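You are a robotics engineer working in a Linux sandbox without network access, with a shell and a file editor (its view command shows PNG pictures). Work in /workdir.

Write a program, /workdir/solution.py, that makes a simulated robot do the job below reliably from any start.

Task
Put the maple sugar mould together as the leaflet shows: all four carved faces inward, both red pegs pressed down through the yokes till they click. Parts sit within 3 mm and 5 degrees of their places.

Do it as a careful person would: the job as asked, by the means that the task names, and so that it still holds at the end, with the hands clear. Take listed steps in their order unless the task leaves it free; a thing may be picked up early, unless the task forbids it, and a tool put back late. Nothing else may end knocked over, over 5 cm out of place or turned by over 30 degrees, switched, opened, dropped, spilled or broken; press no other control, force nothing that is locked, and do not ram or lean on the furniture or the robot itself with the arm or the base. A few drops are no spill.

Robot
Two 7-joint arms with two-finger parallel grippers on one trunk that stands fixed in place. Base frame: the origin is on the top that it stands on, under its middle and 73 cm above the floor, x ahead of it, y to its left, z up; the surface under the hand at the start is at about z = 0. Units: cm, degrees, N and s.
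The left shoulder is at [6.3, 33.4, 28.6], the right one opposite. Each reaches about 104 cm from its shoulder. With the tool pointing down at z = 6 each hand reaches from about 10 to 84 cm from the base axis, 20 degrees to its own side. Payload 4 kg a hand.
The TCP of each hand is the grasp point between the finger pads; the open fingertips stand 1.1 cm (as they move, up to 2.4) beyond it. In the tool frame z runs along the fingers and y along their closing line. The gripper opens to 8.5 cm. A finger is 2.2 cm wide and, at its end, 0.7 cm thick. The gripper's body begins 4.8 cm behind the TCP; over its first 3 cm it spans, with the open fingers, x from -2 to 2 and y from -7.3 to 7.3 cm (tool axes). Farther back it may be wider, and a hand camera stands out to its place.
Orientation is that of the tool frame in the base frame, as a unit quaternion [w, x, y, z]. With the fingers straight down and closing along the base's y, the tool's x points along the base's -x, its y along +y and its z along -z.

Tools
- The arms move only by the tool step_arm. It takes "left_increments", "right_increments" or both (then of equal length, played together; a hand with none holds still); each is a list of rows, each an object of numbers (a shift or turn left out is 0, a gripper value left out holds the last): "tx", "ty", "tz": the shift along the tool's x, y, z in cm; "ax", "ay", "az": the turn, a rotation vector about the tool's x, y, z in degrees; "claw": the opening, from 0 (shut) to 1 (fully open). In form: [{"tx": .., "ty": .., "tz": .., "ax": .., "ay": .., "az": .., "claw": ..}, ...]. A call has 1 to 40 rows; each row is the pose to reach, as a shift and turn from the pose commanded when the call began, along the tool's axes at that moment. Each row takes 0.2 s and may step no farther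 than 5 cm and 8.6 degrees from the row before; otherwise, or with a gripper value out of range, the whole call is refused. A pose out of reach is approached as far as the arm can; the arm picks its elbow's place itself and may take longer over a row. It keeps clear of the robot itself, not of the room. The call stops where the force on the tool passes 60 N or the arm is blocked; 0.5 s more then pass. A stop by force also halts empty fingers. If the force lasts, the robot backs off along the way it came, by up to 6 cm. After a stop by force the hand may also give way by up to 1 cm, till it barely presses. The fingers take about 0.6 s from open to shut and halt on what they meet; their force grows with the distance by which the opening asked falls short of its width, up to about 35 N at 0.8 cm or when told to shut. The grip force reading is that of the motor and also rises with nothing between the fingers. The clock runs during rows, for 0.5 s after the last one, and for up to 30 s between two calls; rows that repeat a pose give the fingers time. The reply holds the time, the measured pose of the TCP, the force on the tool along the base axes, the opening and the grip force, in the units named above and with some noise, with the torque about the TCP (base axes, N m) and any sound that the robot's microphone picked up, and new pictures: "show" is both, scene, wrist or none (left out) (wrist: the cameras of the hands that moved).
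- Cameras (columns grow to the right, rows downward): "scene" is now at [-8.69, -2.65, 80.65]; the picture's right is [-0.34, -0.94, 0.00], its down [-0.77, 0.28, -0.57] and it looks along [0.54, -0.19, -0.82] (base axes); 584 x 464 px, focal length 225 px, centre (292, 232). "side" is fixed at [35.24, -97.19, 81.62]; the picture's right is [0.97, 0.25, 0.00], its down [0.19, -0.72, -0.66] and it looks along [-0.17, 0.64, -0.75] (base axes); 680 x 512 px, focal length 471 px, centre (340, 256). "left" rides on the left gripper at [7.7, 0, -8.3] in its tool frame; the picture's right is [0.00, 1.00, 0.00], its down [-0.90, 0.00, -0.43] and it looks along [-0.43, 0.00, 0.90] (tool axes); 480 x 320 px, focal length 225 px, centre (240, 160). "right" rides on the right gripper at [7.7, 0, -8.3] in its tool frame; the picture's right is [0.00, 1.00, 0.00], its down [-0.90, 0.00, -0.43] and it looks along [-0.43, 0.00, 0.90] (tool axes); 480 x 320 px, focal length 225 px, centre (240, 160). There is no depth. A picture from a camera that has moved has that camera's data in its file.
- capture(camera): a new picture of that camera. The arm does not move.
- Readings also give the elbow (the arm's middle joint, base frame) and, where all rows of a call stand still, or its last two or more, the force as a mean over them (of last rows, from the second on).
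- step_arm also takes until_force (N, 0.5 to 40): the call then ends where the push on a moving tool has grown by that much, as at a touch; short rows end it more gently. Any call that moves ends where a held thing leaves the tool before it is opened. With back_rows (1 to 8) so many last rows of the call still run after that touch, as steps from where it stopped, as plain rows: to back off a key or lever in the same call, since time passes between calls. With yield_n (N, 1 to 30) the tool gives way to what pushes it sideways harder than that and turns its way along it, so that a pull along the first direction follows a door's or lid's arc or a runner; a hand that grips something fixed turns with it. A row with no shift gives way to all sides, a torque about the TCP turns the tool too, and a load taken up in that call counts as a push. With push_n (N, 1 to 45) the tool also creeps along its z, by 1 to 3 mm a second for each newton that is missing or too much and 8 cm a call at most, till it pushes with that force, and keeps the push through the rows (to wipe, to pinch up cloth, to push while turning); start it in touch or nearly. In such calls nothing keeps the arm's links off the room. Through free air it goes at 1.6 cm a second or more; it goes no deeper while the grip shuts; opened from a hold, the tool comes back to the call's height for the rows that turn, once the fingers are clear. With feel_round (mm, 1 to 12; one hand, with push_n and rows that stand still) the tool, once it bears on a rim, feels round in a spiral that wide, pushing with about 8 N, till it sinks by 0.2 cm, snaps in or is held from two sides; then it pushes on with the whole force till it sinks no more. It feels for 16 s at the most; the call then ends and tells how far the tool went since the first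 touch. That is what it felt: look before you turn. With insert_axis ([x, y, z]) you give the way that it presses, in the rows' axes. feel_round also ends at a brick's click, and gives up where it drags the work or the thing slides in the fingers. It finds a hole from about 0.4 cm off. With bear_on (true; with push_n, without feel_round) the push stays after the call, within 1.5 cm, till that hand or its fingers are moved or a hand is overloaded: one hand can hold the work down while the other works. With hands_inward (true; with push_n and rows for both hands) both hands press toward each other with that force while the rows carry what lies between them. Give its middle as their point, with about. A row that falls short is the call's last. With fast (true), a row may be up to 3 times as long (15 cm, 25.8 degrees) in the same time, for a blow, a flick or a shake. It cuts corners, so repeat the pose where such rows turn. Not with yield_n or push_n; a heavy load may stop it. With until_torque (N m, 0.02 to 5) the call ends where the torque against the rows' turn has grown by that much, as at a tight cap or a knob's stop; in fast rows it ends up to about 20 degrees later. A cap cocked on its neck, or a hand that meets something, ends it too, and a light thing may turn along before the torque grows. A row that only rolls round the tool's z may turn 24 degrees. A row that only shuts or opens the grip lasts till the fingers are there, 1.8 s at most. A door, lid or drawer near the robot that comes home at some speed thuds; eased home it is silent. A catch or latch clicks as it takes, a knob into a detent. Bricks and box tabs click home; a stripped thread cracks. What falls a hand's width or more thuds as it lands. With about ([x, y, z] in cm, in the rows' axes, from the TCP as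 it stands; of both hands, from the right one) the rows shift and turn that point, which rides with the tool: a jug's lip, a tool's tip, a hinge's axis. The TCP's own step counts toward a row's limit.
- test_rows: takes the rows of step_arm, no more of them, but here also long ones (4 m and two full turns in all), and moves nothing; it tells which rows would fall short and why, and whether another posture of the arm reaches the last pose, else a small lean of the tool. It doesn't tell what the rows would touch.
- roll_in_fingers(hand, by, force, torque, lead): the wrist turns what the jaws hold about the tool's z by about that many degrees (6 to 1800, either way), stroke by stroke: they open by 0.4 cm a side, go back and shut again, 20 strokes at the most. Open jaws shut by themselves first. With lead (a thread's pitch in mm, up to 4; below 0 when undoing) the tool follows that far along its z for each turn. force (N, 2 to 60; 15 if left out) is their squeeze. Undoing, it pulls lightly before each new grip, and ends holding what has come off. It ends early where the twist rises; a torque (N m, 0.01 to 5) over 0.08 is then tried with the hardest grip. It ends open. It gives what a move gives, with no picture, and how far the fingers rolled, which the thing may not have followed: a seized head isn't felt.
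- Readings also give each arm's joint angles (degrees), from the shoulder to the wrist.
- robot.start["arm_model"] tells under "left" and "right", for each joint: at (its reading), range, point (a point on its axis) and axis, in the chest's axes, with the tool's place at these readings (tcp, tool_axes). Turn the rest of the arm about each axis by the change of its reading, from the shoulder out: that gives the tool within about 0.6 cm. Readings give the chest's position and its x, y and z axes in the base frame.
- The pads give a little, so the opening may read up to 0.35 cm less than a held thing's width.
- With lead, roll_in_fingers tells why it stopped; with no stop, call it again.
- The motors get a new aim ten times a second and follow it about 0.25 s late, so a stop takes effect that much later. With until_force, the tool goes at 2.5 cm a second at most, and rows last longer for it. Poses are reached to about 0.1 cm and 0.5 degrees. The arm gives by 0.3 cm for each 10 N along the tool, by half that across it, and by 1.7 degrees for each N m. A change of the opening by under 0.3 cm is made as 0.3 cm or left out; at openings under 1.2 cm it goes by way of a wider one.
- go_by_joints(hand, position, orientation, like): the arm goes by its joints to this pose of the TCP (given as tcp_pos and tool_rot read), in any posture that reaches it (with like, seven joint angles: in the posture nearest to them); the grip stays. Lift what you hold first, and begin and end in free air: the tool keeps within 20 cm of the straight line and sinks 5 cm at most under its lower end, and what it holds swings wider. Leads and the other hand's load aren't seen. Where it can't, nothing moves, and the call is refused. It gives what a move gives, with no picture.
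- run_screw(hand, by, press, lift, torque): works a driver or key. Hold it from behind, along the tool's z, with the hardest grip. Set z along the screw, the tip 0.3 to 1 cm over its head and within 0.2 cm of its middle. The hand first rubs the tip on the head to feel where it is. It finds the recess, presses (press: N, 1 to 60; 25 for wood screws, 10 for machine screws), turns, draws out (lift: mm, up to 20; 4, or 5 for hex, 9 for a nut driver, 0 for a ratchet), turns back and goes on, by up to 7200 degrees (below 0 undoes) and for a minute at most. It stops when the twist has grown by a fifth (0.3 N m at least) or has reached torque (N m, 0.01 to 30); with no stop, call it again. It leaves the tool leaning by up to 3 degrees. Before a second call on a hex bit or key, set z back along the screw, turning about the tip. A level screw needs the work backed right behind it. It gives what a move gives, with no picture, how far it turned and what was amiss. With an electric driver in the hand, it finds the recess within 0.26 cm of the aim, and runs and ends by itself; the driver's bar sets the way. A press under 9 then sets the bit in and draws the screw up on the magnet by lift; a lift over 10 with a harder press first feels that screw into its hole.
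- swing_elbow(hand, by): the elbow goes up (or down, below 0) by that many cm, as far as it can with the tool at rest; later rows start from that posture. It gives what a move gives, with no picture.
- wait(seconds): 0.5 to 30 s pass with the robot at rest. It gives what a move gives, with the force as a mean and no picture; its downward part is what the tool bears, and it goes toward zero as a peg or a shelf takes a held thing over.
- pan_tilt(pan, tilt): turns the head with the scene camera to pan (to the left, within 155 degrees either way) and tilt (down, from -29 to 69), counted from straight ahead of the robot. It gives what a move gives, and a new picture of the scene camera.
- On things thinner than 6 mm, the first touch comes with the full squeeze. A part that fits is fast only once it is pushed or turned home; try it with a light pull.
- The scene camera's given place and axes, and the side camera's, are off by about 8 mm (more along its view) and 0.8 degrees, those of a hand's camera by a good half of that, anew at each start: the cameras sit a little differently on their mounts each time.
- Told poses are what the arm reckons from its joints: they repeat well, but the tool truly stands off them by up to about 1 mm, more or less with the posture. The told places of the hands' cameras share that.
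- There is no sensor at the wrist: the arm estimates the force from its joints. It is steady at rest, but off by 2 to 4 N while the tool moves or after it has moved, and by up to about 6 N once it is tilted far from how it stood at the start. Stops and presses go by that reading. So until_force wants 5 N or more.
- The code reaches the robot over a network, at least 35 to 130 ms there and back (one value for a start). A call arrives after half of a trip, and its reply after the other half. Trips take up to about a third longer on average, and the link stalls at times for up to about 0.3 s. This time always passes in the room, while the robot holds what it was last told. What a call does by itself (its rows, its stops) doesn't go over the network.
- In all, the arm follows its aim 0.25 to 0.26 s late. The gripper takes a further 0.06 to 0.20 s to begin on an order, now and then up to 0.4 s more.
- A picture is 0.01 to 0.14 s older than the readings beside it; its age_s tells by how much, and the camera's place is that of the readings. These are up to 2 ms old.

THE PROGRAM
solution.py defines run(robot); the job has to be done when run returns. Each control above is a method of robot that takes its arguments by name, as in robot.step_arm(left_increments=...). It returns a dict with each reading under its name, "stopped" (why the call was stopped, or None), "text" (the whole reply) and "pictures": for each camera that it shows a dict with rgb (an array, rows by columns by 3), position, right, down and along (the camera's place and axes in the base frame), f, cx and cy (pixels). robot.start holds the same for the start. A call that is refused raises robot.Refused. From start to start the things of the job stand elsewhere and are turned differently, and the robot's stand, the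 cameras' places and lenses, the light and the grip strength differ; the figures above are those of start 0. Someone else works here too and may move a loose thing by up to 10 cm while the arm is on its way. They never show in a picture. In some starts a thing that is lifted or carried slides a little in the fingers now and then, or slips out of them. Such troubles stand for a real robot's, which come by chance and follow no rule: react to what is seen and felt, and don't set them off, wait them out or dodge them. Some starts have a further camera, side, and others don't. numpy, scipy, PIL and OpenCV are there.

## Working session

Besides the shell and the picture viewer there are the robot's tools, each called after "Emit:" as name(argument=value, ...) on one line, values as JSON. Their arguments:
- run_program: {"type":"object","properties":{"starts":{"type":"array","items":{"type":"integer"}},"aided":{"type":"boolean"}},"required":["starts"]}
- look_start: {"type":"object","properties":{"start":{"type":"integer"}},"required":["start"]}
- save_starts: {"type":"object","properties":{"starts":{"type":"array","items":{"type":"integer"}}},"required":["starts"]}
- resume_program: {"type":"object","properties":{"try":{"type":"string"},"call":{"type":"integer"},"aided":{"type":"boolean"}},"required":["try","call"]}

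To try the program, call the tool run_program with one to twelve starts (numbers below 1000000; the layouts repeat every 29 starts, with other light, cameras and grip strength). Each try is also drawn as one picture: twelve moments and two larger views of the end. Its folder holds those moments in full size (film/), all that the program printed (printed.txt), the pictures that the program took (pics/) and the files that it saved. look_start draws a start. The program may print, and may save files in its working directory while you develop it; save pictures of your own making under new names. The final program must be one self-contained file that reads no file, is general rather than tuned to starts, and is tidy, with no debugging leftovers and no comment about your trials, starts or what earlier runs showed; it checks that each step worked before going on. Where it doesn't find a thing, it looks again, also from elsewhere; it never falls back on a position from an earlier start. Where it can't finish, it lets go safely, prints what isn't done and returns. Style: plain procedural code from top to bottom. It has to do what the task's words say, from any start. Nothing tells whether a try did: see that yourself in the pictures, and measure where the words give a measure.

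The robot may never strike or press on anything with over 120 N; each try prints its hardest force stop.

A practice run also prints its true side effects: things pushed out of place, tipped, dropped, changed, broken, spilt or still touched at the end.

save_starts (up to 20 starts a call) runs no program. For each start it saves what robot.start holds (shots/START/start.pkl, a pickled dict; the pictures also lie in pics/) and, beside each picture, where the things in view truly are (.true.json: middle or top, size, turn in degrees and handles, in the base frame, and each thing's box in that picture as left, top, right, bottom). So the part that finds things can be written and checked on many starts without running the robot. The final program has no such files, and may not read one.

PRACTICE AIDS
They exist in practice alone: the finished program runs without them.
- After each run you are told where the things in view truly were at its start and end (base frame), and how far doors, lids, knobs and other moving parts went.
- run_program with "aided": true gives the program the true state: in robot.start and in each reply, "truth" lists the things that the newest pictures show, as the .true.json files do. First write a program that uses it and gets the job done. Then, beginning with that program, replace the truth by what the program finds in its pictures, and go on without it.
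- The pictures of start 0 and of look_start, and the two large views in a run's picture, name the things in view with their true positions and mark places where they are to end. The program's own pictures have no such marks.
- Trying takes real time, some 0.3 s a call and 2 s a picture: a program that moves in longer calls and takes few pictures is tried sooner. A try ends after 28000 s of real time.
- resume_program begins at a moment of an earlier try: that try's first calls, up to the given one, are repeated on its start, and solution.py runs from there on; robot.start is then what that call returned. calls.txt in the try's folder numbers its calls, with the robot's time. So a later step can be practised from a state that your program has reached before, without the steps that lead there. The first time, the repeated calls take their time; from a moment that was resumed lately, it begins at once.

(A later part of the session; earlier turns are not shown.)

```bash
cd /workdir && cat src/4_vision.py
```

```text
# ---------------------------------------------------------------- pictures

def camera_pose(picture):
    frame = pose(picture["position"])
    frame[:3, :3] = Rotation.from_matrix(np.c_[picture["right"], picture["down"], picture["along"]]).as_matrix()
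    return frame


def eye(view):
    """The pose of a view's camera, with the corrections that the fits have found."""
    return view["told"] @ view["jitter"] @ STATE["askew"][view["hand"]]


def view_tool(view):
    return view["told"] @ view["jitter"] @ inverse(STATE["mount"][view["hand"]])


def project(view, points):
    """The pixels and the depths of points."""
    local = apply(inverse(eye(view)), points)
    depth = local[..., 2]
    return local[..., :2] / np.maximum(depth, 0.5)[..., None] * view["f"] + view["centre"], depth


def read_at(image, pixels):
    height, length = image.shape[:2]
    return image[np.clip(np.rint(pixels[..., 1]), 0, height - 1).astype(int),
                 np.clip(np.rint(pixels[..., 0]), 0, length - 1).astype(int)]


def robot_cover(view):
    """For each pixel, the depth from which the robot or the picture's border hides things."""
    height, length = view["image"].shape[:2]
    balls = []
    for hand in HANDS:
        tools, places, _ = forward(hand, joints(hand))
        balls += [np.r_[centre, 6.0] for centre in arm_balls(places)[0, :-2 if hand == view["hand"] else None]]
        if hand != view["hand"]:
            own = hand_balls(width(hand))
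            balls += list(np.c_[apply(tools[0], own[:, :3]), own[:, 3] + 0.5])
    for frame, half, radius in fixed_robot():
        spread = grid(*(np.linspace(-reach, reach, int(reach / 1.5) + 1) for reach in half))
        balls += [np.r_[centre, radius + 0.5] for centre in apply(frame, spread)]
    balls = np.array(balls)
    centres = apply(inverse(eye(view)), balls[:, :3])
    rays = (grid(np.arange(1.5, height, 4), np.arange(1.5, length, 4))[:, ::-1] - view["centre"]) / view["f"]
    rays = unit(np.c_[rays, np.ones(len(rays))])
    far = rays @ centres.T
    hits = (far > 0) & ((centres ** 2).sum(axis=1) - far ** 2 < balls[:, 3] ** 2)
    cover = np.where(hits, far * rays[:, 2:], 999).min(axis=1).astype(np.float32).reshape(-1, length // 4)
    cover = cv2.resize(cover, (length, height), interpolation=cv2.INTER_NEAREST)
    half, tip = view["opening"] / 2, fingertip(view["opening"])
    knuckle = np.interp(view["opening"], (0, 3.4, 8.5), (4.8, 5.6, 6.1))
    pad = np.r_[grid((-1.1, 1.1), (half, half + 0.8), [tip]), grid((-1.1, 1.1), (half, half + 1.5), (tip - 0.6, tip - 4))]
    link = np.r_[grid((-1.4, 1.4), (half + 0.4, half + 2.6), [tip - 4]), grid((-2, 2), (0, knuckle + 2), [-6.5])]
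    for part in (pad, link):
        for mirror in (1, -1):
            pixels = project(view, apply(view_tool(view), part * [1, mirror, 1]))[0]
            cv2.fillConvexPoly(cover, cv2.convexHull(np.rint(pixels).astype(np.int32)), 0)
    cover[[0, -1]], cover[:, [0, -1]] = 0, 0
    return cv2.erode(cover, np.ones((9, 9)))


def doubled_slopes(image):
    """The edges' strength and direction at each pixel, as a complex number of twice the gradient's angle."""
    slope = cv2.Sobel(image, -1, 1, 0, scale=0.125) + 1j * cv2.Sobel(image, -1, 0, 1, scale=0.125)
    return (slope ** 2).sum(axis=2)


def edge_field(image):
    """The doubled slopes as two layers, scaled so that each distinct edge counts about alike."""
    doubled = doubled_slopes(image)
    doubled = doubled / (cv2.dilate(np.abs(doubled).astype(np.float32), np.ones((3, 3))) + 30)
    return np.dstack([doubled.real, doubled.imag]).astype(np.float32)


def colours_of(view):
    """How surely each pixel shows something more colourful than the grey table, and how surely something red."""
    smooth = cv2.GaussianBlur(view["image"], (0, 0), 0.8)
    hue = np.log(smooth + 8)
    hue -= hue.mean(axis=2, keepdims=True)
    pixels, depth = project(view, grid(np.arange(0, 45, 0.7), np.arange(-60, 45, 0.7), [0]))
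    table = read_at(hue, pixels[read_at(view["cover"], pixels) > depth])
    table = table[np.argsort(np.linalg.norm(table, axis=1))[:len(table) * 2 // 3]]
    grey = np.median(table, axis=0) if len(table) else 0
    tint = (np.linalg.norm(hue - grey, axis=2) - 0.04) / 0.07
    red = np.minimum(*(((smooth / np.exp(grey)) @ mix - 8) / 16 for mix in ([1, -3, 2], [1, -1, 0])))
    return np.clip(tint, 0, 1), np.clip(red, 0, 1)


def make_view(hand, picture):
    image = cv2.GaussianBlur(picture["rgb"].astype(np.float32), (0, 0), 0.5)
    view = {"hand": hand, "told": camera_pose(picture), "jitter": np.eye(4), "image": image, "f": picture["f"],
            "centre": np.array([picture["cx"], picture["cy"]]) - 0.5, "opening": width(hand)}
    view["cover"] = robot_cover(view)
    view["tint"], view["red"] = colours_of(view)
    return view


def look(hand):
    return make_view(hand, call("capture", camera=hand)["pictures"][hand])


def pose_in(view, thing):
    """Where a thing was when a picture was taken."""
    if not thing["hand"]:
        return thing["pose"]
    own = view if thing["hand"] == view["hand"] else view.get("partner")
    return (view_tool(own) if own else tool_pose(thing["hand"])) @ thing["held"]


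def is_in_sight(view, points, things):
    """Tells which points neither the robot nor any of these things hides."""
    pixels, depth = project(view, points)
    seen = (depth > 2) & (read_at(view["cover"], pixels) > depth)
    origin = eye(view)[:3, 3]
    for thing in things:
        if not seen.any():
            break
        form, back = SHAPES[thing["kind"]], inverse(pose_in(view, thing))
        local, start = apply(back, points), apply(back, origin)
        miss = np.linalg.norm(np.cross([0, 0, form["size"][2] / 2] - start, unit(local - start)), axis=1)
        near = seen & (miss < np.linalg.norm(form["size"]) / 2)
        seen[near] = ~is_hidden(local[near], start, form["solids"])
    return seen


def outline(view, kind, frame):
    """A shape's edge points, with the flanks of its round parts as this view has them."""
    form = SHAPES[kind]
    if not form["cones"]:
        return form["edges"]
    start, flanks = apply(inverse(frame), eye(view)[:3, 3]), []
    for low, high, low_radius, high_radius in form["cones"]:
        radius = low_radius + (high_radius - low_radius) * (start[2] - low) / (high - low)
        if radius < 0.95 * np.hypot(*start[:2]):
            for angle in np.arctan2(start[1], start[0]) + np.arccos(radius / np.hypot(*start[:2])) * np.array([1, -1]):
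                out = np.array([np.cos(angle), np.sin(angle), 0])
                flanks.append((out * low_radius + [0, 0, low], out * high_radius + [0, 0, high]))
    if not flanks:
        return form["edges"]
    points, ways, numbers = along_edges(flanks, form["size"][0] / 10)
    return [np.concatenate(pair) for pair in zip(form["edges"], (points, ways, -1 - numbers))]


def edge_normals(view, points, ways):
    """The pixels of edge points, and the edges' normals in the picture."""
    pixels = project(view, points)[0]
    across = unit(project(view, points + 0.01 * ways)[0] - pixels)[..., ::-1] * [-1, 1]
    return pixels, across


def clear_edges(view, thing):
    """A thing's edge points that the view shows with no other edge close beside them."""
    frame = pose_in(view, thing)
    points, ways, numbers = outline(view, thing["kind"], frame)
    others = [other for other in STATE["things"] if other is not thing and other["kind"] != "pitcher"]
    seen = is_in_sight(view, apply(frame, points), [thing] + others)
    points, ways, numbers = points[seen], ways[seen], numbers[seen]
    pixels, across = edge_normals(view, apply(frame, points), ways @ frame[:3, :3].T)
    first, second = cKDTree(pixels).query_pairs(5, output_type="ndarray").T
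    apart = np.abs(((pixels[first] - pixels[second]) * across[first]).sum(axis=1))
    crowded = (np.abs((across[first] * across[second]).sum(axis=1)) > 0.95) & (apart > 0.3) & (apart < 2.5)
    trust = np.ones(len(points))
    trust[np.r_[first[crowded], second[crowded]]] = 0.1
    return points, ways, trust


def measure_edges(view, pixels, across, reach):
    """How far the picture's edges lie from the expected ones, in pixels, and how distinct they are."""
    steps = np.arange(-reach - 1, reach + 1.01, 0.5)
    spots = pixels[:, None] + steps[:, None] * across[:, None]
    along = (across[:, ::-1] * [-1, 1])[:, None]
    profile = sum(cv2.remap(view["image"], (spots + shift * along).astype(np.float32), None, cv2.INTER_CUBIC)
                  for shift in (-1, 0, 1)) / 3
    slope = np.linalg.norm(profile[:, 2:] - profile[:, :-2], axis=2)
    peaks = (slope[:, 1:-1] >= slope[:, 2:]) & (slope[:, 1:-1] >= slope[:, :-2])
    merit = peaks * np.minimum(slope[:, 1:-1], 40) * np.exp(-(steps[2:-2] / reach) ** 2)
    best, rows = merit.argmax(axis=1), np.arange(len(pixels))
    before, peak, after = (slope[rows, best + k] for k in range(3))
    offset = steps[best + 2] + np.clip(0.25 * (before - after) / np.minimum(before - 2 * peak + after, -1e-6), -0.5, 0.5)
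    return offset, (merit.max(axis=1) > 0) * np.clip((peak - 5) / 20, 0, 1)


# ---------------------------------------------------------------- fitting shapes to pictures

# How far a thing may be off in shift and turn when a fit begins.
STANDING, NUDGED = (2, 2, 0.005, 0.02, 0.02, 15), (0.3, 0.3, 0.005, 0.02, 0.02, 2)
SETTLED = (0.06, 0.06, 0.005, 0.02, 0.02, 0.6)
SEATED, ANYHOW = (0.05, 0.05, 0.01, 0.1, 0.1, 0.25), (0.7, 0.7, 0.7, 7, 7, 7)
FIRM, WATCHED = (0.04, 0.04, 0.04, 0.1, 0.2, 0.2), (0.1, 0.04, 0.1, 0.1, 0.6, 0.2)
SLID = (1, 0.04, 1, 0.1, 10, 0.2)
JITTER = np.array([0.04, 0.04, 0.04, 0.05, 0.05, 0.05])
ASKEW = np.array([0.3, 0.3, 0.7, 0.4, 0.4, 0.4])


def fit(views, movers, reaches=(4, 3, 2, 1.5, 1.5), calibrate=False):
    """Moves things, and the cameras a little, till their edges lie on those of the pictures.

    movers holds pairs of a thing and how far it may be off in shift and turn: along the base's axes for a thing
    that stands, along the tool's for a held one. Each thing gets its "match", the share of its edges that were met,
    and the "count" of edge points in sight.
    """
    keys = ["held" if thing["hand"] else "pose" for thing, _ in movers]
    starts = [thing[key] for (thing, _), key in zip(movers, keys)]
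    pivots = [np.eye(4) if key == "held" else pose(start[:3, 3]) for start, key in zip(starts, keys)]
    spread = np.concatenate([np.tile(ASKEW * (1 if calibrate else 1e-4), 2), np.tile(JITTER, len(views))]
                            + [sigma for _, sigma in movers])
    values = np.concatenate([twist(STATE["askew"][hand]) for hand in HANDS] + [twist(view["jitter"]) for view in views]
                            + [np.zeros(6 * len(movers))])
    expected = np.r_[values[:12] * (not calibrate), np.zeros(len(values) - 12)]
    first_mover = 2 + len(views)
    for index, reach in enumerate(reaches):
        if index % 3 == 0:
            edges = [[clear_edges(view, thing) for thing, _ in movers] for view in views]
        matrix, pull = np.diag(spread ** -2.0), (expected - values) / spread ** 2
        tally = np.zeros((len(movers), 2))
        for (v, view), (m, (thing, _)) in itertools.product(enumerate(views), enumerate(movers)):
            points, ways, trust = edges[v][m]
            if len(points) < 8:
                continue
            frame, camera = pose_in(view, thing), eye(view)
            points = apply(frame, points)
            pixels, across = edge_normals(view, points, ways @ frame[:3, :3].T)
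            offset, strength = measure_edges(view, pixels, across, reach)
            weight = trust * strength / (1 + (4 * offset / reach) ** 2)
            tally[m] += (trust * np.minimum(2 * strength, 1))[np.abs(offset) < 0.8].sum(), trust.sum()
            local = apply(inverse(camera), points)
            slope = np.c_[across, -(across * local[:, :2]).sum(axis=1) / local[:, 2]] * view["f"] / local[:, 2:]
            by_camera = -np.c_[slope, np.radians(np.cross(local, slope))]
            pivot = inverse(camera) @ frame @ inverse(thing[keys[m]]) @ pivots[m]
            slope = slope @ pivot[:3, :3]
            by_thing = np.c_[slope, np.radians(np.cross(apply(inverse(pivot), local), slope))]
            jacobian = np.c_[by_camera, by_camera * (thing["hand"] != view["hand"]), by_thing]
            slots = (6 * np.array([HANDS.index(view["hand"]), 2 + v, first_mover + m])[:, None] + np.arange(6)).ravel()
            matrix[np.ix_(slots, slots)] += jacobian.T @ (jacobian * weight[:, None])
            pull[slots] += jacobian.T @ (weight * offset)
        values = values + np.linalg.solve(matrix, pull)
        changes = [pose(row[:3], row[3:]) for row in values.reshape(-1, 6)]
        if calibrate:
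            STATE["askew"] = dict(zip(HANDS, changes))
        for view, change in zip(views, changes[2:]):
            view["jitter"] = change
        for m, (thing, _) in enumerate(movers):
            thing[keys[m]] = pivots[m] @ changes[first_mover + m] @ inverse(pivots[m]) @ starts[m]
            thing["match"], thing["count"] = tally[m, 0] / (tally[m, 1] + 5), tally[m, 1]


# ---------------------------------------------------------------- finding things

CELL = 0.25
TABLE, BACK_ROW = (-10, 64, -80, 68), (26, 72, -72, 80)


def plane_evidence(views, height, area):
    """Edges and colour on a level plane, as the mean of the views that show each spot of an area."""
    x, y = np.meshgrid(np.arange(*area[:2], CELL), np.arange(*area[2:], CELL))
    spots = np.dstack([x, y, np.full(x.shape, height)]).astype(np.float32)
    total, count = np.zeros(spots.shape, np.float32), np.full(x.shape + (1,), 0.3 + len(views) / 20, np.float32)
    for view in views:
        pixels, depth = project(view, spots)
        seen = (read_at(view["cover"], pixels) > np.maximum(depth, 0))[..., None]
        smooth = cv2.GaussianBlur(view["image"], (0, 0), 0.4 * CELL * view["f"] / max(eye(view)[2, 3] - height, 8))
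        flat = cv2.remap(smooth, pixels.astype(np.float32), None, cv2.INTER_LINEAR)
        total += seen * np.dstack([edge_field(flat), read_at(view["tint"], pixels)])
        count += seen
    return total / count


def likely_poses(views, kind, area, blur=0.2):
    """Poses of a standing shape at which its level edges meet those of the views, the best first."""
    form = SHAPES[kind]
    points, ways, _ = form["edges"]
    hidden = sum(is_hidden(points, 15 * way + [0, 0, 45], form["solids"]) for way in around(6))
    level = (np.abs(ways[:, 2]) < 0.1) & (hidden <= (3 if kind == "leaflet" else 1))
    points, ways = points[level], ways[level]
    reach = np.hypot(points[:, 0], points[:, 1]).max()
    yaws = np.arange(0, 360, np.degrees((0.2 + blur) / min(reach, 12)))
    yaws = [0] if form["cones"] else yaws[yaws > 180] if kind != "leaflet" else yaws[np.abs(yaws - 270) < 25]
    heights = np.round(points[:, 2] * 2.5)
    layers = [heights == height for height in np.unique(heights) if (heights == height).mean() > 0.1]
    planes = [cv2.GaussianBlur(plane_evidence(views, points[layer, 2].mean(), area), (0, 0), blur / CELL)
              for layer in layers]
    length, breadth = planes[0].shape[:2]
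    size = [fft.next_fast_len(side + int(reach / CELL)) for side in (length, breadth)]
    spectra = [fft.fft2(plane[..., 0] + 1j * plane[..., 1], size) for plane in planes]
    best, best_yaw = -1.0, 0.0
    for yaw in yaws:
        turn, product = pose(turn=(0, 0, yaw)), 0
        for layer, spectrum in zip(layers, spectra):
            cells, template = np.rint(apply(turn, points[layer]) / CELL).astype(int), np.zeros(size, np.complex64)
            np.add.at(template, (cells[:, 1], cells[:, 0]), -(apply(turn, ways[layer]) @ [1, 1j, 0]) ** 2)
            product = product + spectrum * fft.fft2(template).conj()
        score = fft.ifft2(product).real[:length, :breadth] / len(points)
        best, best_yaw = np.maximum(best, score), np.where(score > best, yaw, best_yaw)
    if kind not in ("pitcher", "leaflet"):
        best += planes[-1][..., 2] * 0.03 / (0.1 + blur)
    rows, columns = np.nonzero(best >= cv2.dilate(best, np.ones((5, 5))))
    order = np.argsort(-best[rows, columns])[:200]
    return [pose((area[0] + CELL * column, area[2] + CELL * row, 0), (0, 0, best_yaw[row, column]))
            for row, column in zip(rows[order], columns[order])]


def new_thing(kind, frame):
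    """A thing stands at its pose, or is held by a hand; once it sits in the mould, it has a place."""
    return {"kind": kind, "pose": frame, "hand": None, "held": None, "match": 0.0, "count": 0, "place": None,
            "faced": kind not in CARVED, "clicked": False, "watched": False, "misses": 0}


def is_taken(kind, frame, things):
    """Tells whether a shape at this pose would stand in one of these things."""
    skin = apply(frame, SHAPES[kind]["skin"])
    return any(is_inside(apply(inverse(thing["pose"]), skin), SHAPES[thing["kind"]]["solids"], -0.15).mean() > 0.1
               for thing in things if not thing["hand"])


def best_of(things, wanted):
    """The best fits that leave room for each other."""
    found = []
    for thing in sorted(things, key=lambda thing: -thing["match"] * thing["count"] / (thing["count"] + 60)):
        if not is_taken(thing["kind"], thing["pose"], found):
            found.append(thing)
    return found[:wanted]


def fitted(views, kind, frame, loose, reaches=(4, 3, 2, 1.5, 1.5)):
    """A new thing, fitted from a guess of its pose; a side is tried both ways round."""
    things = [new_thing(kind, frame @ pose(turn=(0, 0, yaw))) for yaw in (0, 180)[:1 + (kind == "side")]]
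    for thing in things:
        fit([dict(view) for view in views], [(thing, loose)], reaches)
    return max(things, key=lambda thing: thing["match"])


def search(views, kind, area=TABLE, wanted=1, loose=STANDING):
    """Fits for further things of a kind that stand in an area, the best first; the poor ones too."""
    tried = []
    for frame in likely_poses(views, kind, area):
        good = [thing for thing in tried if thing["match"] > 0.65]
        if len(good) >= wanted or len(tried) >= wanted + 4:
            break
        if not is_taken(kind, frame, STATE["things"] + good):
            tried.append(fitted(views, kind, frame, loose))
    return best_of(tried, wanted)


def area_round(frame, reach):
    return frame[0, 3] - reach, frame[0, 3] + reach, frame[1, 3] - reach, frame[1, 3] + reach


def nearest_twin(frame, wanted):
    """Of a pose and the same turned end for end, the one that lies more like the wanted one."""
    return frame @ pose(turn=(0, 0, 180 * (frame[:3, 0] @ wanted[:3, 0] < 0)))


def calibrate(views):
    """Finds the base in each picture by itself, and from that how the cameras sit on their mounts."""
    for frame in likely_poses(views, "base", TABLE, 0.6)[:3]:
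        base, useful = new_thing("base", frame), []
        for view in views:
            if len(clear_edges(view, base)[0]) > 200:
                own, = search([view], "base", area_round(frame, 15), loose=(2, 2, 1, 0.5, 0.5, 15))
                change = frame @ inverse(nearest_twin(own["pose"], frame))
                if own["match"] > 0.6 and gap(frame, nearest_twin(own["pose"], frame))[0] < 3.5:
                    useful.append(dict(view, jitter=inverse(view["told"]) @ change @ view["told"]))
        if len(useful) >= 2:
            fit(useful, [(base, STANDING)], (3, 3, 3, 2, 2, 1.5), calibrate=True)
            if base["match"] > 0.6:
                return base
            STATE["askew"] = {hand: np.eye(4) for hand in HANDS}
    return None


FLIPS = Rotation.create_group("O").as_matrix()


def crisp_edges(image):
    """Like edge_field, but without the soft borders of shadows."""
    doubled = doubled_slopes(image)
    size = np.sqrt(np.abs(doubled)).astype(np.float32)
    ridge = np.maximum(size - 1.2 * cv2.GaussianBlur(size, (0, 0), 2.5), 0)
    doubled = doubled / (size ** 2 + 1e-6) * ridge / (cv2.dilate(ridge, np.ones((3, 3))) + 2)
    return np.dstack([doubled.real, doubled.imag])


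def strange_marks(view):
    """The edges in a view that the known things don't explain, and how surely each pixel shows the bare table."""
    hidden, drawn = np.zeros((2, *view["cover"].shape), np.uint8)
    for thing in STATE["things"]:
        frame = pose_in(view, thing)
        for part, half, radius in SHAPES[thing["kind"]]["bulk"]:
            pixels, depth = project(view, apply(frame @ part, grid(*[(-1, 1)] * 3) * (half + [radius, radius, 0])))
            if depth.max() > 10:
                cv2.fillConvexPoly(hidden, cv2.convexHull(np.rint(pixels[depth > 2]).astype(np.int32)), 1)
        for pixel in np.rint(project(view, apply(frame, clear_edges(view, thing)[0]))[0]).astype(int):
            cv2.circle(drawn, pixel, 2, 1, -1)
    marks = np.dstack([crisp_edges(view["image"]) * (drawn == 0)[..., None], np.where(hidden, 0, 1 - view["tint"]) - 0.1])
    return (marks * (view["cover"] > 998)[..., None]).astype(np.float32)


def pose_merits(views, maps, kind, turns, middles, supports):
    """How well a shape meets the strange marks of the views and rests on something, for many turns and places."""
    form = SHAPES[kind]
    points, ways, _ = (column[::len(column) // 40].astype(np.float32) for column in form["edges"])
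    turns, middles = turns.transpose(0, 2, 1).astype(np.float32), middles[:, None].astype(np.float32)
    edges, ways = (points - np.float32([0, 0, form["size"][2] / 2])) @ turns + middles, ways @ turns
    inner = 0.85 * edges + 0.15 * middles
    merit = 0
    for view, marks in zip(views, maps):
        camera = eye(view).astype(np.float32)
        local, core = ((spots - camera[:3, 3]) @ camera[:3, :3] for spots in (edges, inner))
        flat, core = (spots[..., :2] / np.maximum(spots[..., 2:], 1) for spots in (local, core))
        along = ways @ camera[:3, :3]
        along = (along[..., :2] - flat * along[..., 2:]).view(np.complex64)[..., 0]
        seen, bare = (cv2.remap(marks, (spots * view["f"] + view["centre"]).astype(np.float32), None, cv2.INTER_LINEAR)
                      for spots in (flat, core))
        along = along ** 2 / (np.abs(along) ** 2 + 0.02)
        merit = merit - (0.3 * bare[..., 2] + seen[..., 0] * along.real + seen[..., 1] * along.imag).mean(axis=1)
    room = distance_to(supports, edges)
    return merit / len(views) - np.maximum(-room - 0.7, 0).mean(axis=1) - 0.03 * np.maximum(room.min(axis=1) - 0.4, 0)


def search_tumbled(views, kind, point):
    """Fits for a part that lies anyhow near a point: many random poses climb, and the poorer ones drop out."""
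    views = sorted((view for view in views if is_in_sight(view, point[None], [])[0]),
                   key=lambda view: np.linalg.norm(eye(view)[:3, 3] - point))[:12]
    marks, size = [strange_marks(view) for view in views], SHAPES[kind]["size"]
    supports = [each for each in thing_obstacles() if distance_to([each], point) < 25] + surroundings()[:1]
    spots = point * [1, 1, 0] + grid(np.arange(-17, 17, 0.7), np.arange(-17, 17, 0.7), np.arange(0.7, 13, 0.7))
    bare = sum(read_at(each[..., 2], project(view, spots)[0]) for view, each in zip(views, marks)) / max(len(views), 1)
    room = distance_to(supports, spots)
    weights = np.maximum(0.02 - bare, 0) * (room > 0.3) * np.exp(-room / 3)
    if len(views) < 3 or not weights.any():
        return []
    random = STATE["random"]
    middles, turns = random.choice(spots, 12000, p=weights / weights.sum()), Rotation.random(12000, random).as_matrix()
    for blur, count in ((0.8, 4000), (0.6, 1500), (0.4, 600), (0.25, 250), (0.15, 100)):
        sigmas = [blur * view["f"] / np.linalg.norm(eye(view)[:3, 3] - point) for view in views]
        maps = [cv2.GaussianBlur(each, (0, 0), sigma) * np.float32([sigma, sigma, 1])
                for each, sigma in zip(marks, sigmas)]
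        merits = pose_merits(views, maps, kind, turns, middles, supports)
        kept = np.argsort(-merits)[:count]
        turns, middles, merits = turns[kept], middles[kept], merits[kept]
        for _ in range(30):
            steps = random.normal(size=(count, 6)) * (random.random((count, 6)) < 0.5) * blur
            steps[:, :3] *= np.where(random.random((count, 1)) < 0.2, 1.5 / blur, 1)
            new_turns = turns @ Rotation.from_rotvec(steps[:, 3:] * 1.6 / size.max()).as_matrix()
            new_middles = middles + (turns @ steps[:, :3, None])[..., 0]
            flipped = random.random(count) < 0.2
            new_turns[flipped] = new_turns[flipped] @ random.choice(FLIPS, flipped.sum())
            tried = pose_merits(views, maps, kind, new_turns, new_middles, supports)
            better = tried > merits
            turns[better], middles[better], merits[better] = new_turns[better], new_middles[better], tried[better]
    frames = []
    for index in np.argsort(-merits):
        frame = pose(middles[index], Rotation.from_matrix(turns[index]).as_rotvec(degrees=True))
        frame = frame @ pose((0, 0, -size[2] / 2))
        if all(farthest(kind, nearest_twin(frame, other), other) > 0.8 for other in frames):
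            frames.append(frame)
    return [fitted(views, kind, frame, ANYHOW, (6, 5, 4, 3, 2, 1.5)) for frame in frames[:8]]


def red_heads(views):
    """Points at which many views show something small and red, the surest first."""
    spots = np.moveaxis(np.mgrid[TABLE[0]:TABLE[1]:0.6, TABLE[2]:TABLE[3]:0.6, 1:14:0.6], 0, 3).astype(np.float32)
    total, count = 0, 1.5
    for view in views:
        pixels, depth = project(view, spots)
        seen = read_at(view["cover"], pixels) > np.maximum(depth, 0)
        total, count = total + seen * read_at(view["red"], pixels), count + seen
    share = ndimage.gaussian_filter(total / count, 0.8)
    score = share - 3 * ndimage.uniform_filter(share, (11, 11, 1))
    heads = []
    for cell in np.argwhere((score > 0.08) & (score == ndimage.maximum_filter(score, 5))):
        near = tuple(slice(max(0, index - 2), index + 3) for index in cell)
        middle = np.average(spots[near].reshape(-1, 3), axis=0, weights=share[near].ravel() ** 4)
        heads.append((score[tuple(cell)], middle))
    return [middle for _, middle in sorted(heads, key=lambda head: -head[0])]


def peg_pose(head, way):
    """The pose of a peg whose shaft points that way from the middle of its head; its y is level."""
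    yaw, lean = np.degrees([np.arctan2(-way[1], -way[0]), np.arccos(np.clip(-way[2], -1, 1))])
    return pose(head, (0, 0, yaw)) @ pose(turn=(0, lean, 0)) @ pose((0, 0, -HEAD))


def fallen_peg(views, head):
    """The peg that has this head, going by where a thin stripe leads away from it."""
    ways = np.concatenate([around(72) * np.cos(rise) + [0, 0, np.sin(rise)] for rise in np.radians(range(-85, 90, 5))])
    ways = ways[head[2] + HEAD * ways[:, 2] > -0.3]
    points, ways = head + ways[:, None] * np.arange(2, 8.1, 1.0)[:, None], ways[:, None]
    score = 0
    for view in views:
        beside = 0.7 * unit(np.cross(ways, points - eye(view)[:3, 3]))
        middle, left, right = (read_at(view["image"], project(view, points + k * beside)[0]) for k in (0, 1, -1))
        stripe = np.sqrt(np.clip(((middle - left) * (middle - right)).sum(axis=2), 0, 1600))
        pixels, depth = project(view, points)
        score = score + (stripe * read_at(view["tint"], pixels) * (read_at(view["cover"], pixels) > depth)).sum(axis=1)
    peg, = best_of([fitted(views, "peg", peg_pose(head, way), ANYHOW) for way in ways[np.argsort(-score)[:4], 0]], 1)
    peg["pose"] = peg_pose(apply(peg["pose"], (0, 0, HEAD)), -peg["pose"][:3, 2])
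    return peg


CARVED = {"side": ([(-2.55, 3.4), (0, 3.4), (2.55, 3.4)], [(-3.8, 3.6), (-1.28, 3.6), (1.28, 3.6), (3.8, 3.6)]),
          "end": ([(-1, 4.1), (0, 3), (1, 4.1)], [(-2.5, 4.1), (-2, 2.2), (2, 2.2), (2.5, 4.1)])}


def carving_votes(views, thing):
    """Votes for the thing's -y face and its +y face: above 0 where dark carving shows, below where plain wood does."""
    dark, plain = CARVED[thing["kind"]]
    votes = []
    for sign in (-1, 1):
        face = np.insert(dark + plain, 1, sign * SHAPES[thing["kind"]]["size"][1] / 2, axis=1)
        total, weights = 0.0, 0.02
        for view in views:
            points = apply(pose_in(view, thing), face)
            facing = sign * pose_in(view, thing)[:3, 1] @ unit(eye(view)[:3, 3] - points[1])
            if facing > 0.15 and is_in_sight(view, points, STATE["things"]).all():
                red = np.log(read_at(view["image"], project(view, points)[0])[:, 0] + 5)
                total += facing ** 2 * (red[3:].mean() - red[:3].mean() - 0.22)
                weights += facing ** 2
        votes.append(total / weights)
    return votes
```

```bash
cd /workdir && cat src/5_look.py
```

```text
# ---------------------------------------------------------------- looking round

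SURVEY = [(36, 10, 0, 15), (16, 10, 20, 0), (26, 20, 90, 0), (30, 10, 180, -5), (34, 48, 180, -5), (22, 8, -90, -5),
          (26, 50, -90, -12), (34, 42, -15, 12)]
HIGH = 35
# A fit tells something about a thing only if so many of its edge points were in sight.
SEEN = 60
LOOSE = {"side": 2, "block": 1, "end": 2, "yoke": 2}
BYSTANDERS = {"tumbler": 3, "pitcher": 1, "leaflet": 1}


def of_kind(*kinds):
    return [thing for thing in STATE["things"] if thing["kind"] in kinds]


def loose_ones(*kinds):
    return [thing for thing in of_kind(*kinds) if thing["place"] is None and not thing["hand"]]


def placed_parts():
    return [thing for thing in STATE["things"] if thing["place"] is not None]


def held_parts():
    return [thing for thing in STATE["things"] if thing["hand"]]


def middle_of(thing):
    return apply(thing["pose"], (0, 0, SHAPES[thing["kind"]]["size"][2] / 2))


def is_fallen(part):
    return part["pose"][2, 2] < 0.98 or part["pose"][2, 3] > 0.9


def forget(things):
    STATE["things"] = [thing for thing in STATE["things"] if not any(thing is other for other in things)]


def base_pose():
    return of_kind("base")[0]["pose"]


def free_places(kind):
    return [place for place in PLACES[kind] if not any(part["place"] is place for part in placed_parts())]


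def high_pose(hand, x, y, yaw, tilt):
    """A pose high above the table, given for the left hand and mirrored for the right one."""
    mirror = 1 if hand == "left" else -1
    return pointing_down((x, mirror * y, HIGH), mirror * yaw, tilt)


def park(hand):
    return np.abs(joints(hand) - STATE["park"][hand]).max() < 3 or travel(hand, STATE["park"][hand])


def is_holding(hand):
    return any(part["hand"] == hand for part in held_parts())


def make_room(hand):
    """Parks the other hand unless it holds a part; this one goes first if it is in the way."""
    other = other_hand(hand)
    return is_holding(other) or park(other) or park(hand) and park(other)


def open_wide(hand):
    if width(hand) < FULL_OPENING - 1:
        set_opening(hand, FULL_OPENING)


def get_ready(robot):
    STATE.update(robot=robot, reading=robot.start, things=[], askew={hand: np.eye(4) for hand in HANDS},
                 mount={}, park={}, doubted=[], shunned=[], spots=[], random=np.random.default_rng(0))
    read_arm_models(robot.start)
    for hand in HANDS:
        STATE["mount"][hand] = inverse(tool_pose(hand)) @ camera_pose(robot.start["pictures"][hand])
        postures = postures_for(hand, high_pose(hand, 30, 50, -15, 0))
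        STATE["park"][hand] = postures[strain(hand, postures).argmin()]
        move(hand, raised(tool_pose(hand), max(0, HIGH - tool_pose(hand)[2, 3])))
    STATE["bounds"] = {hand: robot_obstacles(hand, STATE["park"][other_hand(hand)]) + surroundings()[1:] for hand in HANDS}


def survey():
    """Pictures of the whole table; a hand that holds a part stays where it is."""
    views = []
    for hand in HANDS:
        if is_holding(hand):
            views.append(look(hand))
            continue
        make_room(hand)
        mounts = []
        for place in SURVEY:
            if go_to(hand, high_pose(hand, *place)):
                open_wide(hand)
                views.append(look(hand))
                mounts.append(twist(inverse(tool_pose(hand)) @ views[-1]["told"]))
        if mounts and not STATE["things"]:
            STATE["mount"][hand] = pose(*np.mean(mounts, axis=0).reshape(2, 3))
    return views


def viewpoints(hand, point, yaw, distance, slant, turns=(0, -30, 30)):
    """Costs and postures for a picture of a point from that far off, looking about toward yaw."""
    options = []
    for turn, lean in itertools.product(turns, (0, -15, 15)):
        tool = pointing_down((0, 0, 0), yaw + turn, slant + lean - 25)
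        camera = tool @ STATE["mount"][hand]
        tool[:3, 3] = point - distance * camera[:3, 2] - camera[:3, 3]
        postures = ranked_postures(hand, tool, 3.0)[:1]
        options += [(strain(hand, postures)[0] + abs(lean) + turn ** 2 / 100
                     + 0.1 * np.abs(posture - joints(hand)).sum(), posture) for posture in postures]
    return options


def take_viewpoint(hand, options):
    """Goes to the cheapest viewpoint that there is a way to, with the fingers out of the picture's middle."""
    open_wide(hand)
    return any(travel(hand, posture) for _, posture in sorted(options, key=lambda option: option[0])[:10])


def look_at(hand, point, yaw, distance, slant):
    """A list with one picture of a point; empty if there is no way."""
    if not is_holding(hand) and make_room(hand) and take_viewpoint(hand, viewpoints(hand, point, yaw, distance, slant)):
        return [look(hand)]
    return []


def watch(thing, drop):
    """Brings the free hand to where its camera sees the face of a held part all the way down."""
    worker, hand = thing["hand"], other_hand(thing["hand"])
    tool = tool_pose(worker)
    obstacles = robot_obstacles(hand, follow(worker, joints(worker), raised(tool, -drop), 8)[0][0])
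    point = apply(tool @ thing["held"], (0, 0, SHAPES[thing["kind"]]["size"][2] / 2)) - [0, 0, 0.6 * drop]
    options = []
    for turn, distance in itertools.product((0, 180), (29, 36, 44)):
        for cost, posture in viewpoints(hand, point, heading(tool[:3, 1]) + turn, distance, 60, range(-60, 61, 20)):
            camera = (forward(hand, posture)[0][0] @ STATE["mount"][hand])[:3, 3]
            sight = np.linspace(camera, point + 13 * unit(camera - point), 12)
            if clearance(hand, [posture], carried_balls(hand), obstacles)[0] > 2 \
                    and distance_to(obstacles[:-1] + thing_obstacles(), sight).min() > 0:
                options.append((cost + 2 * distance + 60 * (camera[0] < 8), posture))
    note("watch", len(options), min([option[0] for option in options] + [999]))
    return take_viewpoint(hand, options)


def look_round(point, distance=31, hands=HANDS):
    """Close pictures of a point from all round, each time from other sides."""
    start = STATE["random"].uniform(0, 360)
    return [view for k, hand in enumerate(hands) for yaw in (0, 120, 240)
            for view in look_at(hand, point, start + yaw + 60 * k, distance, 30)]


def hands_near(point):
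    """Both hands, the nearer one first."""
    return HANDS if point[1] > 0 else HANDS[::-1]


def find_carving(thing, views=()):
    """Turns a part's pose end for end if need be, so that its carved face looks along its -y."""
    views, face = list(views), thing["pose"][:3, 1]
    point = middle_of(thing)
    votes = carving_votes(views, thing)
    if abs(face[2]) > 0.6:
        votes = votes if abs(votes[1] - votes[0]) > 0.05 else [face[2], -face[2]]
    else:
        for distance, sign in itertools.product((36, 46), (1, -1)):
            if max(votes) > 0.25 and min(votes) <= 0:
                break
            yaw, hands = heading(sign * face), hands_near(point)
            close = look_at(hands[0], point, yaw, distance, 40) or look_at(hands[1], point, yaw, distance, 40)
            fit(close, [(thing, NUDGED)])
            views += close
            votes = carving_votes(views, thing)
        thing["faced"] = abs(votes[1] - votes[0]) > 0.1
    note("carving", thing["kind"], np.array(votes), len(views))
    if votes[1] > votes[0]:
        thing["pose"] = thing["pose"] @ pose(turn=(0, 0, 180))


def fit_mould(views, more=()):
    """Fits the base, the parts that sit in it and any further movers to pictures."""
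    base, = of_kind("base")
    for last, reaches in enumerate(((5, 4, 3, 2, 1.5), (3, 2, 1.5))):
        for part in placed_parts():
            proud = PROUD * (part["kind"] == "peg" and not part["clicked"])
            part["pose"] = raised(base["pose"] @ part["place"], proud)
        fit(views, [(base, NUDGED)] + last * ([(part, SEATED) for part in placed_parts()] + list(more)), reaches)


def is_seated(kind, frame, place):
    """Tells whether a part at this pose sits at a place of the mould, rather than on its rim or beside it."""
    seat = base_pose() @ place
    if kind == "peg":
        x, y, z = apply(inverse(seat) @ frame, (0, 0, HEAD))
        return np.hypot(x, y) < 0.5 and z < HEAD + 1.3
    return farthest(kind, nearest_twin(frame, seat), seat) < 0.55


def refind_mould(views):
    """Follows the base if it was moved, and drops the parts that no longer sit in it; tells whether it was seen well."""
    base, = of_kind("base")
    fit_mould(views)
    if base["match"] < 0.6:
        known = STATE["things"]
        STATE["things"] = held_parts()
        found = search(views, "base", area_round(base["pose"], 25), wanted=2)
        STATE["things"] = known
        fits = [(base["match"], base["pose"])]
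        for other in found:
            base["pose"] = nearest_twin(other["pose"], fits[0][1])
            fit_mould(views)
            fits.append((base["match"], base["pose"]))
        base["pose"] = max(fits, key=lambda entry: entry[0])[1]
        fit_mould(views)
    newest = [kind for kind in PLACES if len(free_places(kind)) < 2][-1:]
    for part in placed_parts():
        if part["kind"] in newest + ["end"] and part["kind"] != "peg" and part["count"] > SEEN:
            seated, match = part["pose"], part["match"]
            fits = []
            for height, tilt in ((0, 0), (0.8, 0), (0.4, 4), (0.4, -4)):
                part["pose"] = seated @ pose((0, 0, height), (0, tilt, 0))
                fit([dict(view) for view in views], [(part, ANYHOW)])
                fits.append((part["match"], part["pose"]))
            best, part["pose"] = max(fits, key=lambda entry: entry[0])
            note("seated?", part["kind"], twist(inverse(base["pose"] @ part["place"]) @ part["pose"]), match, best, part["count"])
            if match < 0.35 or best > match + 0.12 and not is_seated(part["kind"], part["pose"], part["place"]):
                part["place"] = None
            else:
                part["pose"] = seated
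                if part["kind"] in CARVED and carving_votes(views, part)[1] > 0.25:
                    note("FACES OUT", carving_votes(views, part))
                    part.update(pose=seated @ pose(turn=(0, 0, 180)), place=None)
    return base["match"] > 0.55


def refind_loose(views, kind):
    """Finds the loose things of a kind afresh: where they were, upright, fallen over, or fallen into the mould."""
    guesses = [thing for thing in loose_ones(kind) if thing["count"] > SEEN]
    forget(guesses)
    wanted = LOOSE[kind] - len(of_kind(kind))

    def sure_ones():
        return [thing for thing in best_of(guesses, wanted) if thing["match"] > 0.75]

    if len(sure_ones()) < wanted:
        guesses += search(views, kind, wanted=wanted)
    if len(sure_ones()) < wanted and STATE["spots"] and kind in PLACES:
        guesses += [fitted(views, kind, base_pose() @ place, ANYHOW) for place in free_places(kind)]
        for point in STATE["spots"][-2:][::-1] + [base_pose()[:3, 3]]:
            known = sure_ones()
            if len(known) < wanted:
                STATE["things"] += known
                guesses += search_tumbled(views, kind, point)
                forget(known)
    note("found", kind, [(round(t["match"], 2), int(t["count"]), twist(t["pose"]).round(1).tolist()) for t in best_of(guesses, wanted + 1)])
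    STATE["things"] += [thing for thing in best_of(guesses, wanted) if thing["match"] > 0.5]


def refind_pegs(views):
    """Finds the pegs by their red heads: in the mould, in their block, or fallen."""
    clicked = [peg["place"] for peg in of_kind("peg") if peg["clicked"]]
    forget([peg for peg in of_kind("peg") if not peg["hand"]
            and sum(is_in_sight(view, apply(peg["pose"], [(0, 0, HEAD)]), [])[0] for view in views) > 3])
    holes = [base_pose() @ place for place in PLACES["peg"]]
    holes += [block["pose"] @ pose((x, 0, 0.6)) for block in of_kind("block") for x in (-2.5, 2.5)]
    bystanders = thing_obstacles(of_kind("base", "pitcher", *LOOSE))
    for head in red_heads(views):
        known = [apply(peg["pose"], (0, 0, HEAD)) for peg in of_kind("peg") if not peg["hand"]]
        if len(of_kind("peg")) < 2 and distance_to(bystanders, head) > 0.5 \
                and all(np.linalg.norm(head - other) > 1.5 for other in known):
            hole = min(holes, key=lambda hole: np.linalg.norm(hole[:2, 3] - head[:2]))
            if np.linalg.norm(hole[:2, 3] - head[:2]) < 0.7 and head[2] > 8:
                rise = head[2] - hole[2, 3] - HEAD
                peg = new_thing("peg", raised(hole, rise if rise > 0.7 else 0))
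            else:
                peg = fallen_peg(views, head)
                if peg["match"] < 0.55:
                    continue
            note("found peg", head, twist(peg["pose"]), peg["match"])
            STATE["things"].append(peg)
    for peg in of_kind("peg"):
        peg["clicked"] = any(is_seated("peg", peg["pose"], place) for place in clicked) and not peg["hand"]


def take_stock(views):
    """Brings all that is known into line with these pictures."""
    first = not STATE["spots"]
    refind_mould(views)
    for thing in loose_ones(*LOOSE, *BYSTANDERS):
        fit([dict(view) for view in views], [(thing, STANDING)])
        if thing["count"] > SEEN and thing["match"] < (0.15 if thing["kind"] == "pitcher" else 0.4):
            forget([thing])
    for kind, count in BYSTANDERS.items():
        if len(of_kind(kind)) < count:
            STATE["things"] += search(views, kind, BACK_ROW, wanted=count - len(of_kind(kind)))
    for kind in LOOSE:
        refind_loose(views, kind)
        fit(views, [(thing, NUDGED) for thing in loose_ones("base", *LOOSE)], calibrate=first)
    refind_pegs(views)
    for kind in PLACES:
        for part, place in itertools.product(loose_ones(kind), free_places(kind)):
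            if is_seated(kind, part["pose"], place):
                part["pose"] = nearest_twin(part["pose"], base_pose() @ place)
                if kind not in CARVED or carving_votes(views, part)[1] < 0.2:
                    part.update(place=place, faced=True)


def is_all_found():
    """Tells whether all parts are known, and the fallen ones surely."""
    doubtful = [part for part in loose_ones("side", "end", "yoke") if is_fallen(part) and part["match"] < 0.7]
    return not doubtful and all(len(of_kind(kind)) == 2 for kind in PLACES)


def find_everything():
    """Looks over the table, then closely at the base and at what has fallen; tells whether there is a base."""
    views = survey()
    if not of_kind("base"):
        base = calibrate(views)
        if base is None:
            return False
        STATE["things"].append(base)
    take_stock(views)
    for distance in (31, 27, 38):
        views += look_round(base_pose()[:3, 3], distance)
        doubtful = [middle_of(part) * [1, 1, 0] for part in loose_ones(*PLACES) if is_fallen(part)]
        for spot in doubtful + STATE["spots"][-1:] * (not is_all_found()):
            if np.linalg.norm(spot - base_pose()[:3, 3]) > 12:
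                views += look_round(spot, distance, hands_near(spot)[:1])
        take_stock(views)
        if is_all_found():
            break
    for thing in loose_ones(*CARVED):
        find_carving(thing, views)
    return True


def is_as_known(things, least):
    """Tells whether the last fit met these things, as far as it saw them. No pose is doubted twice."""
    for thing in things:
        if thing["count"] > SEEN and thing["match"] < least \
                and all(gap(thing["pose"], frame)[0] > 0.5 for frame in STATE["doubted"]):
            note("DOUBT", thing["kind"], thing["match"], thing["count"])
            STATE["doubted"].append(thing["pose"])
            return False
    return True
```

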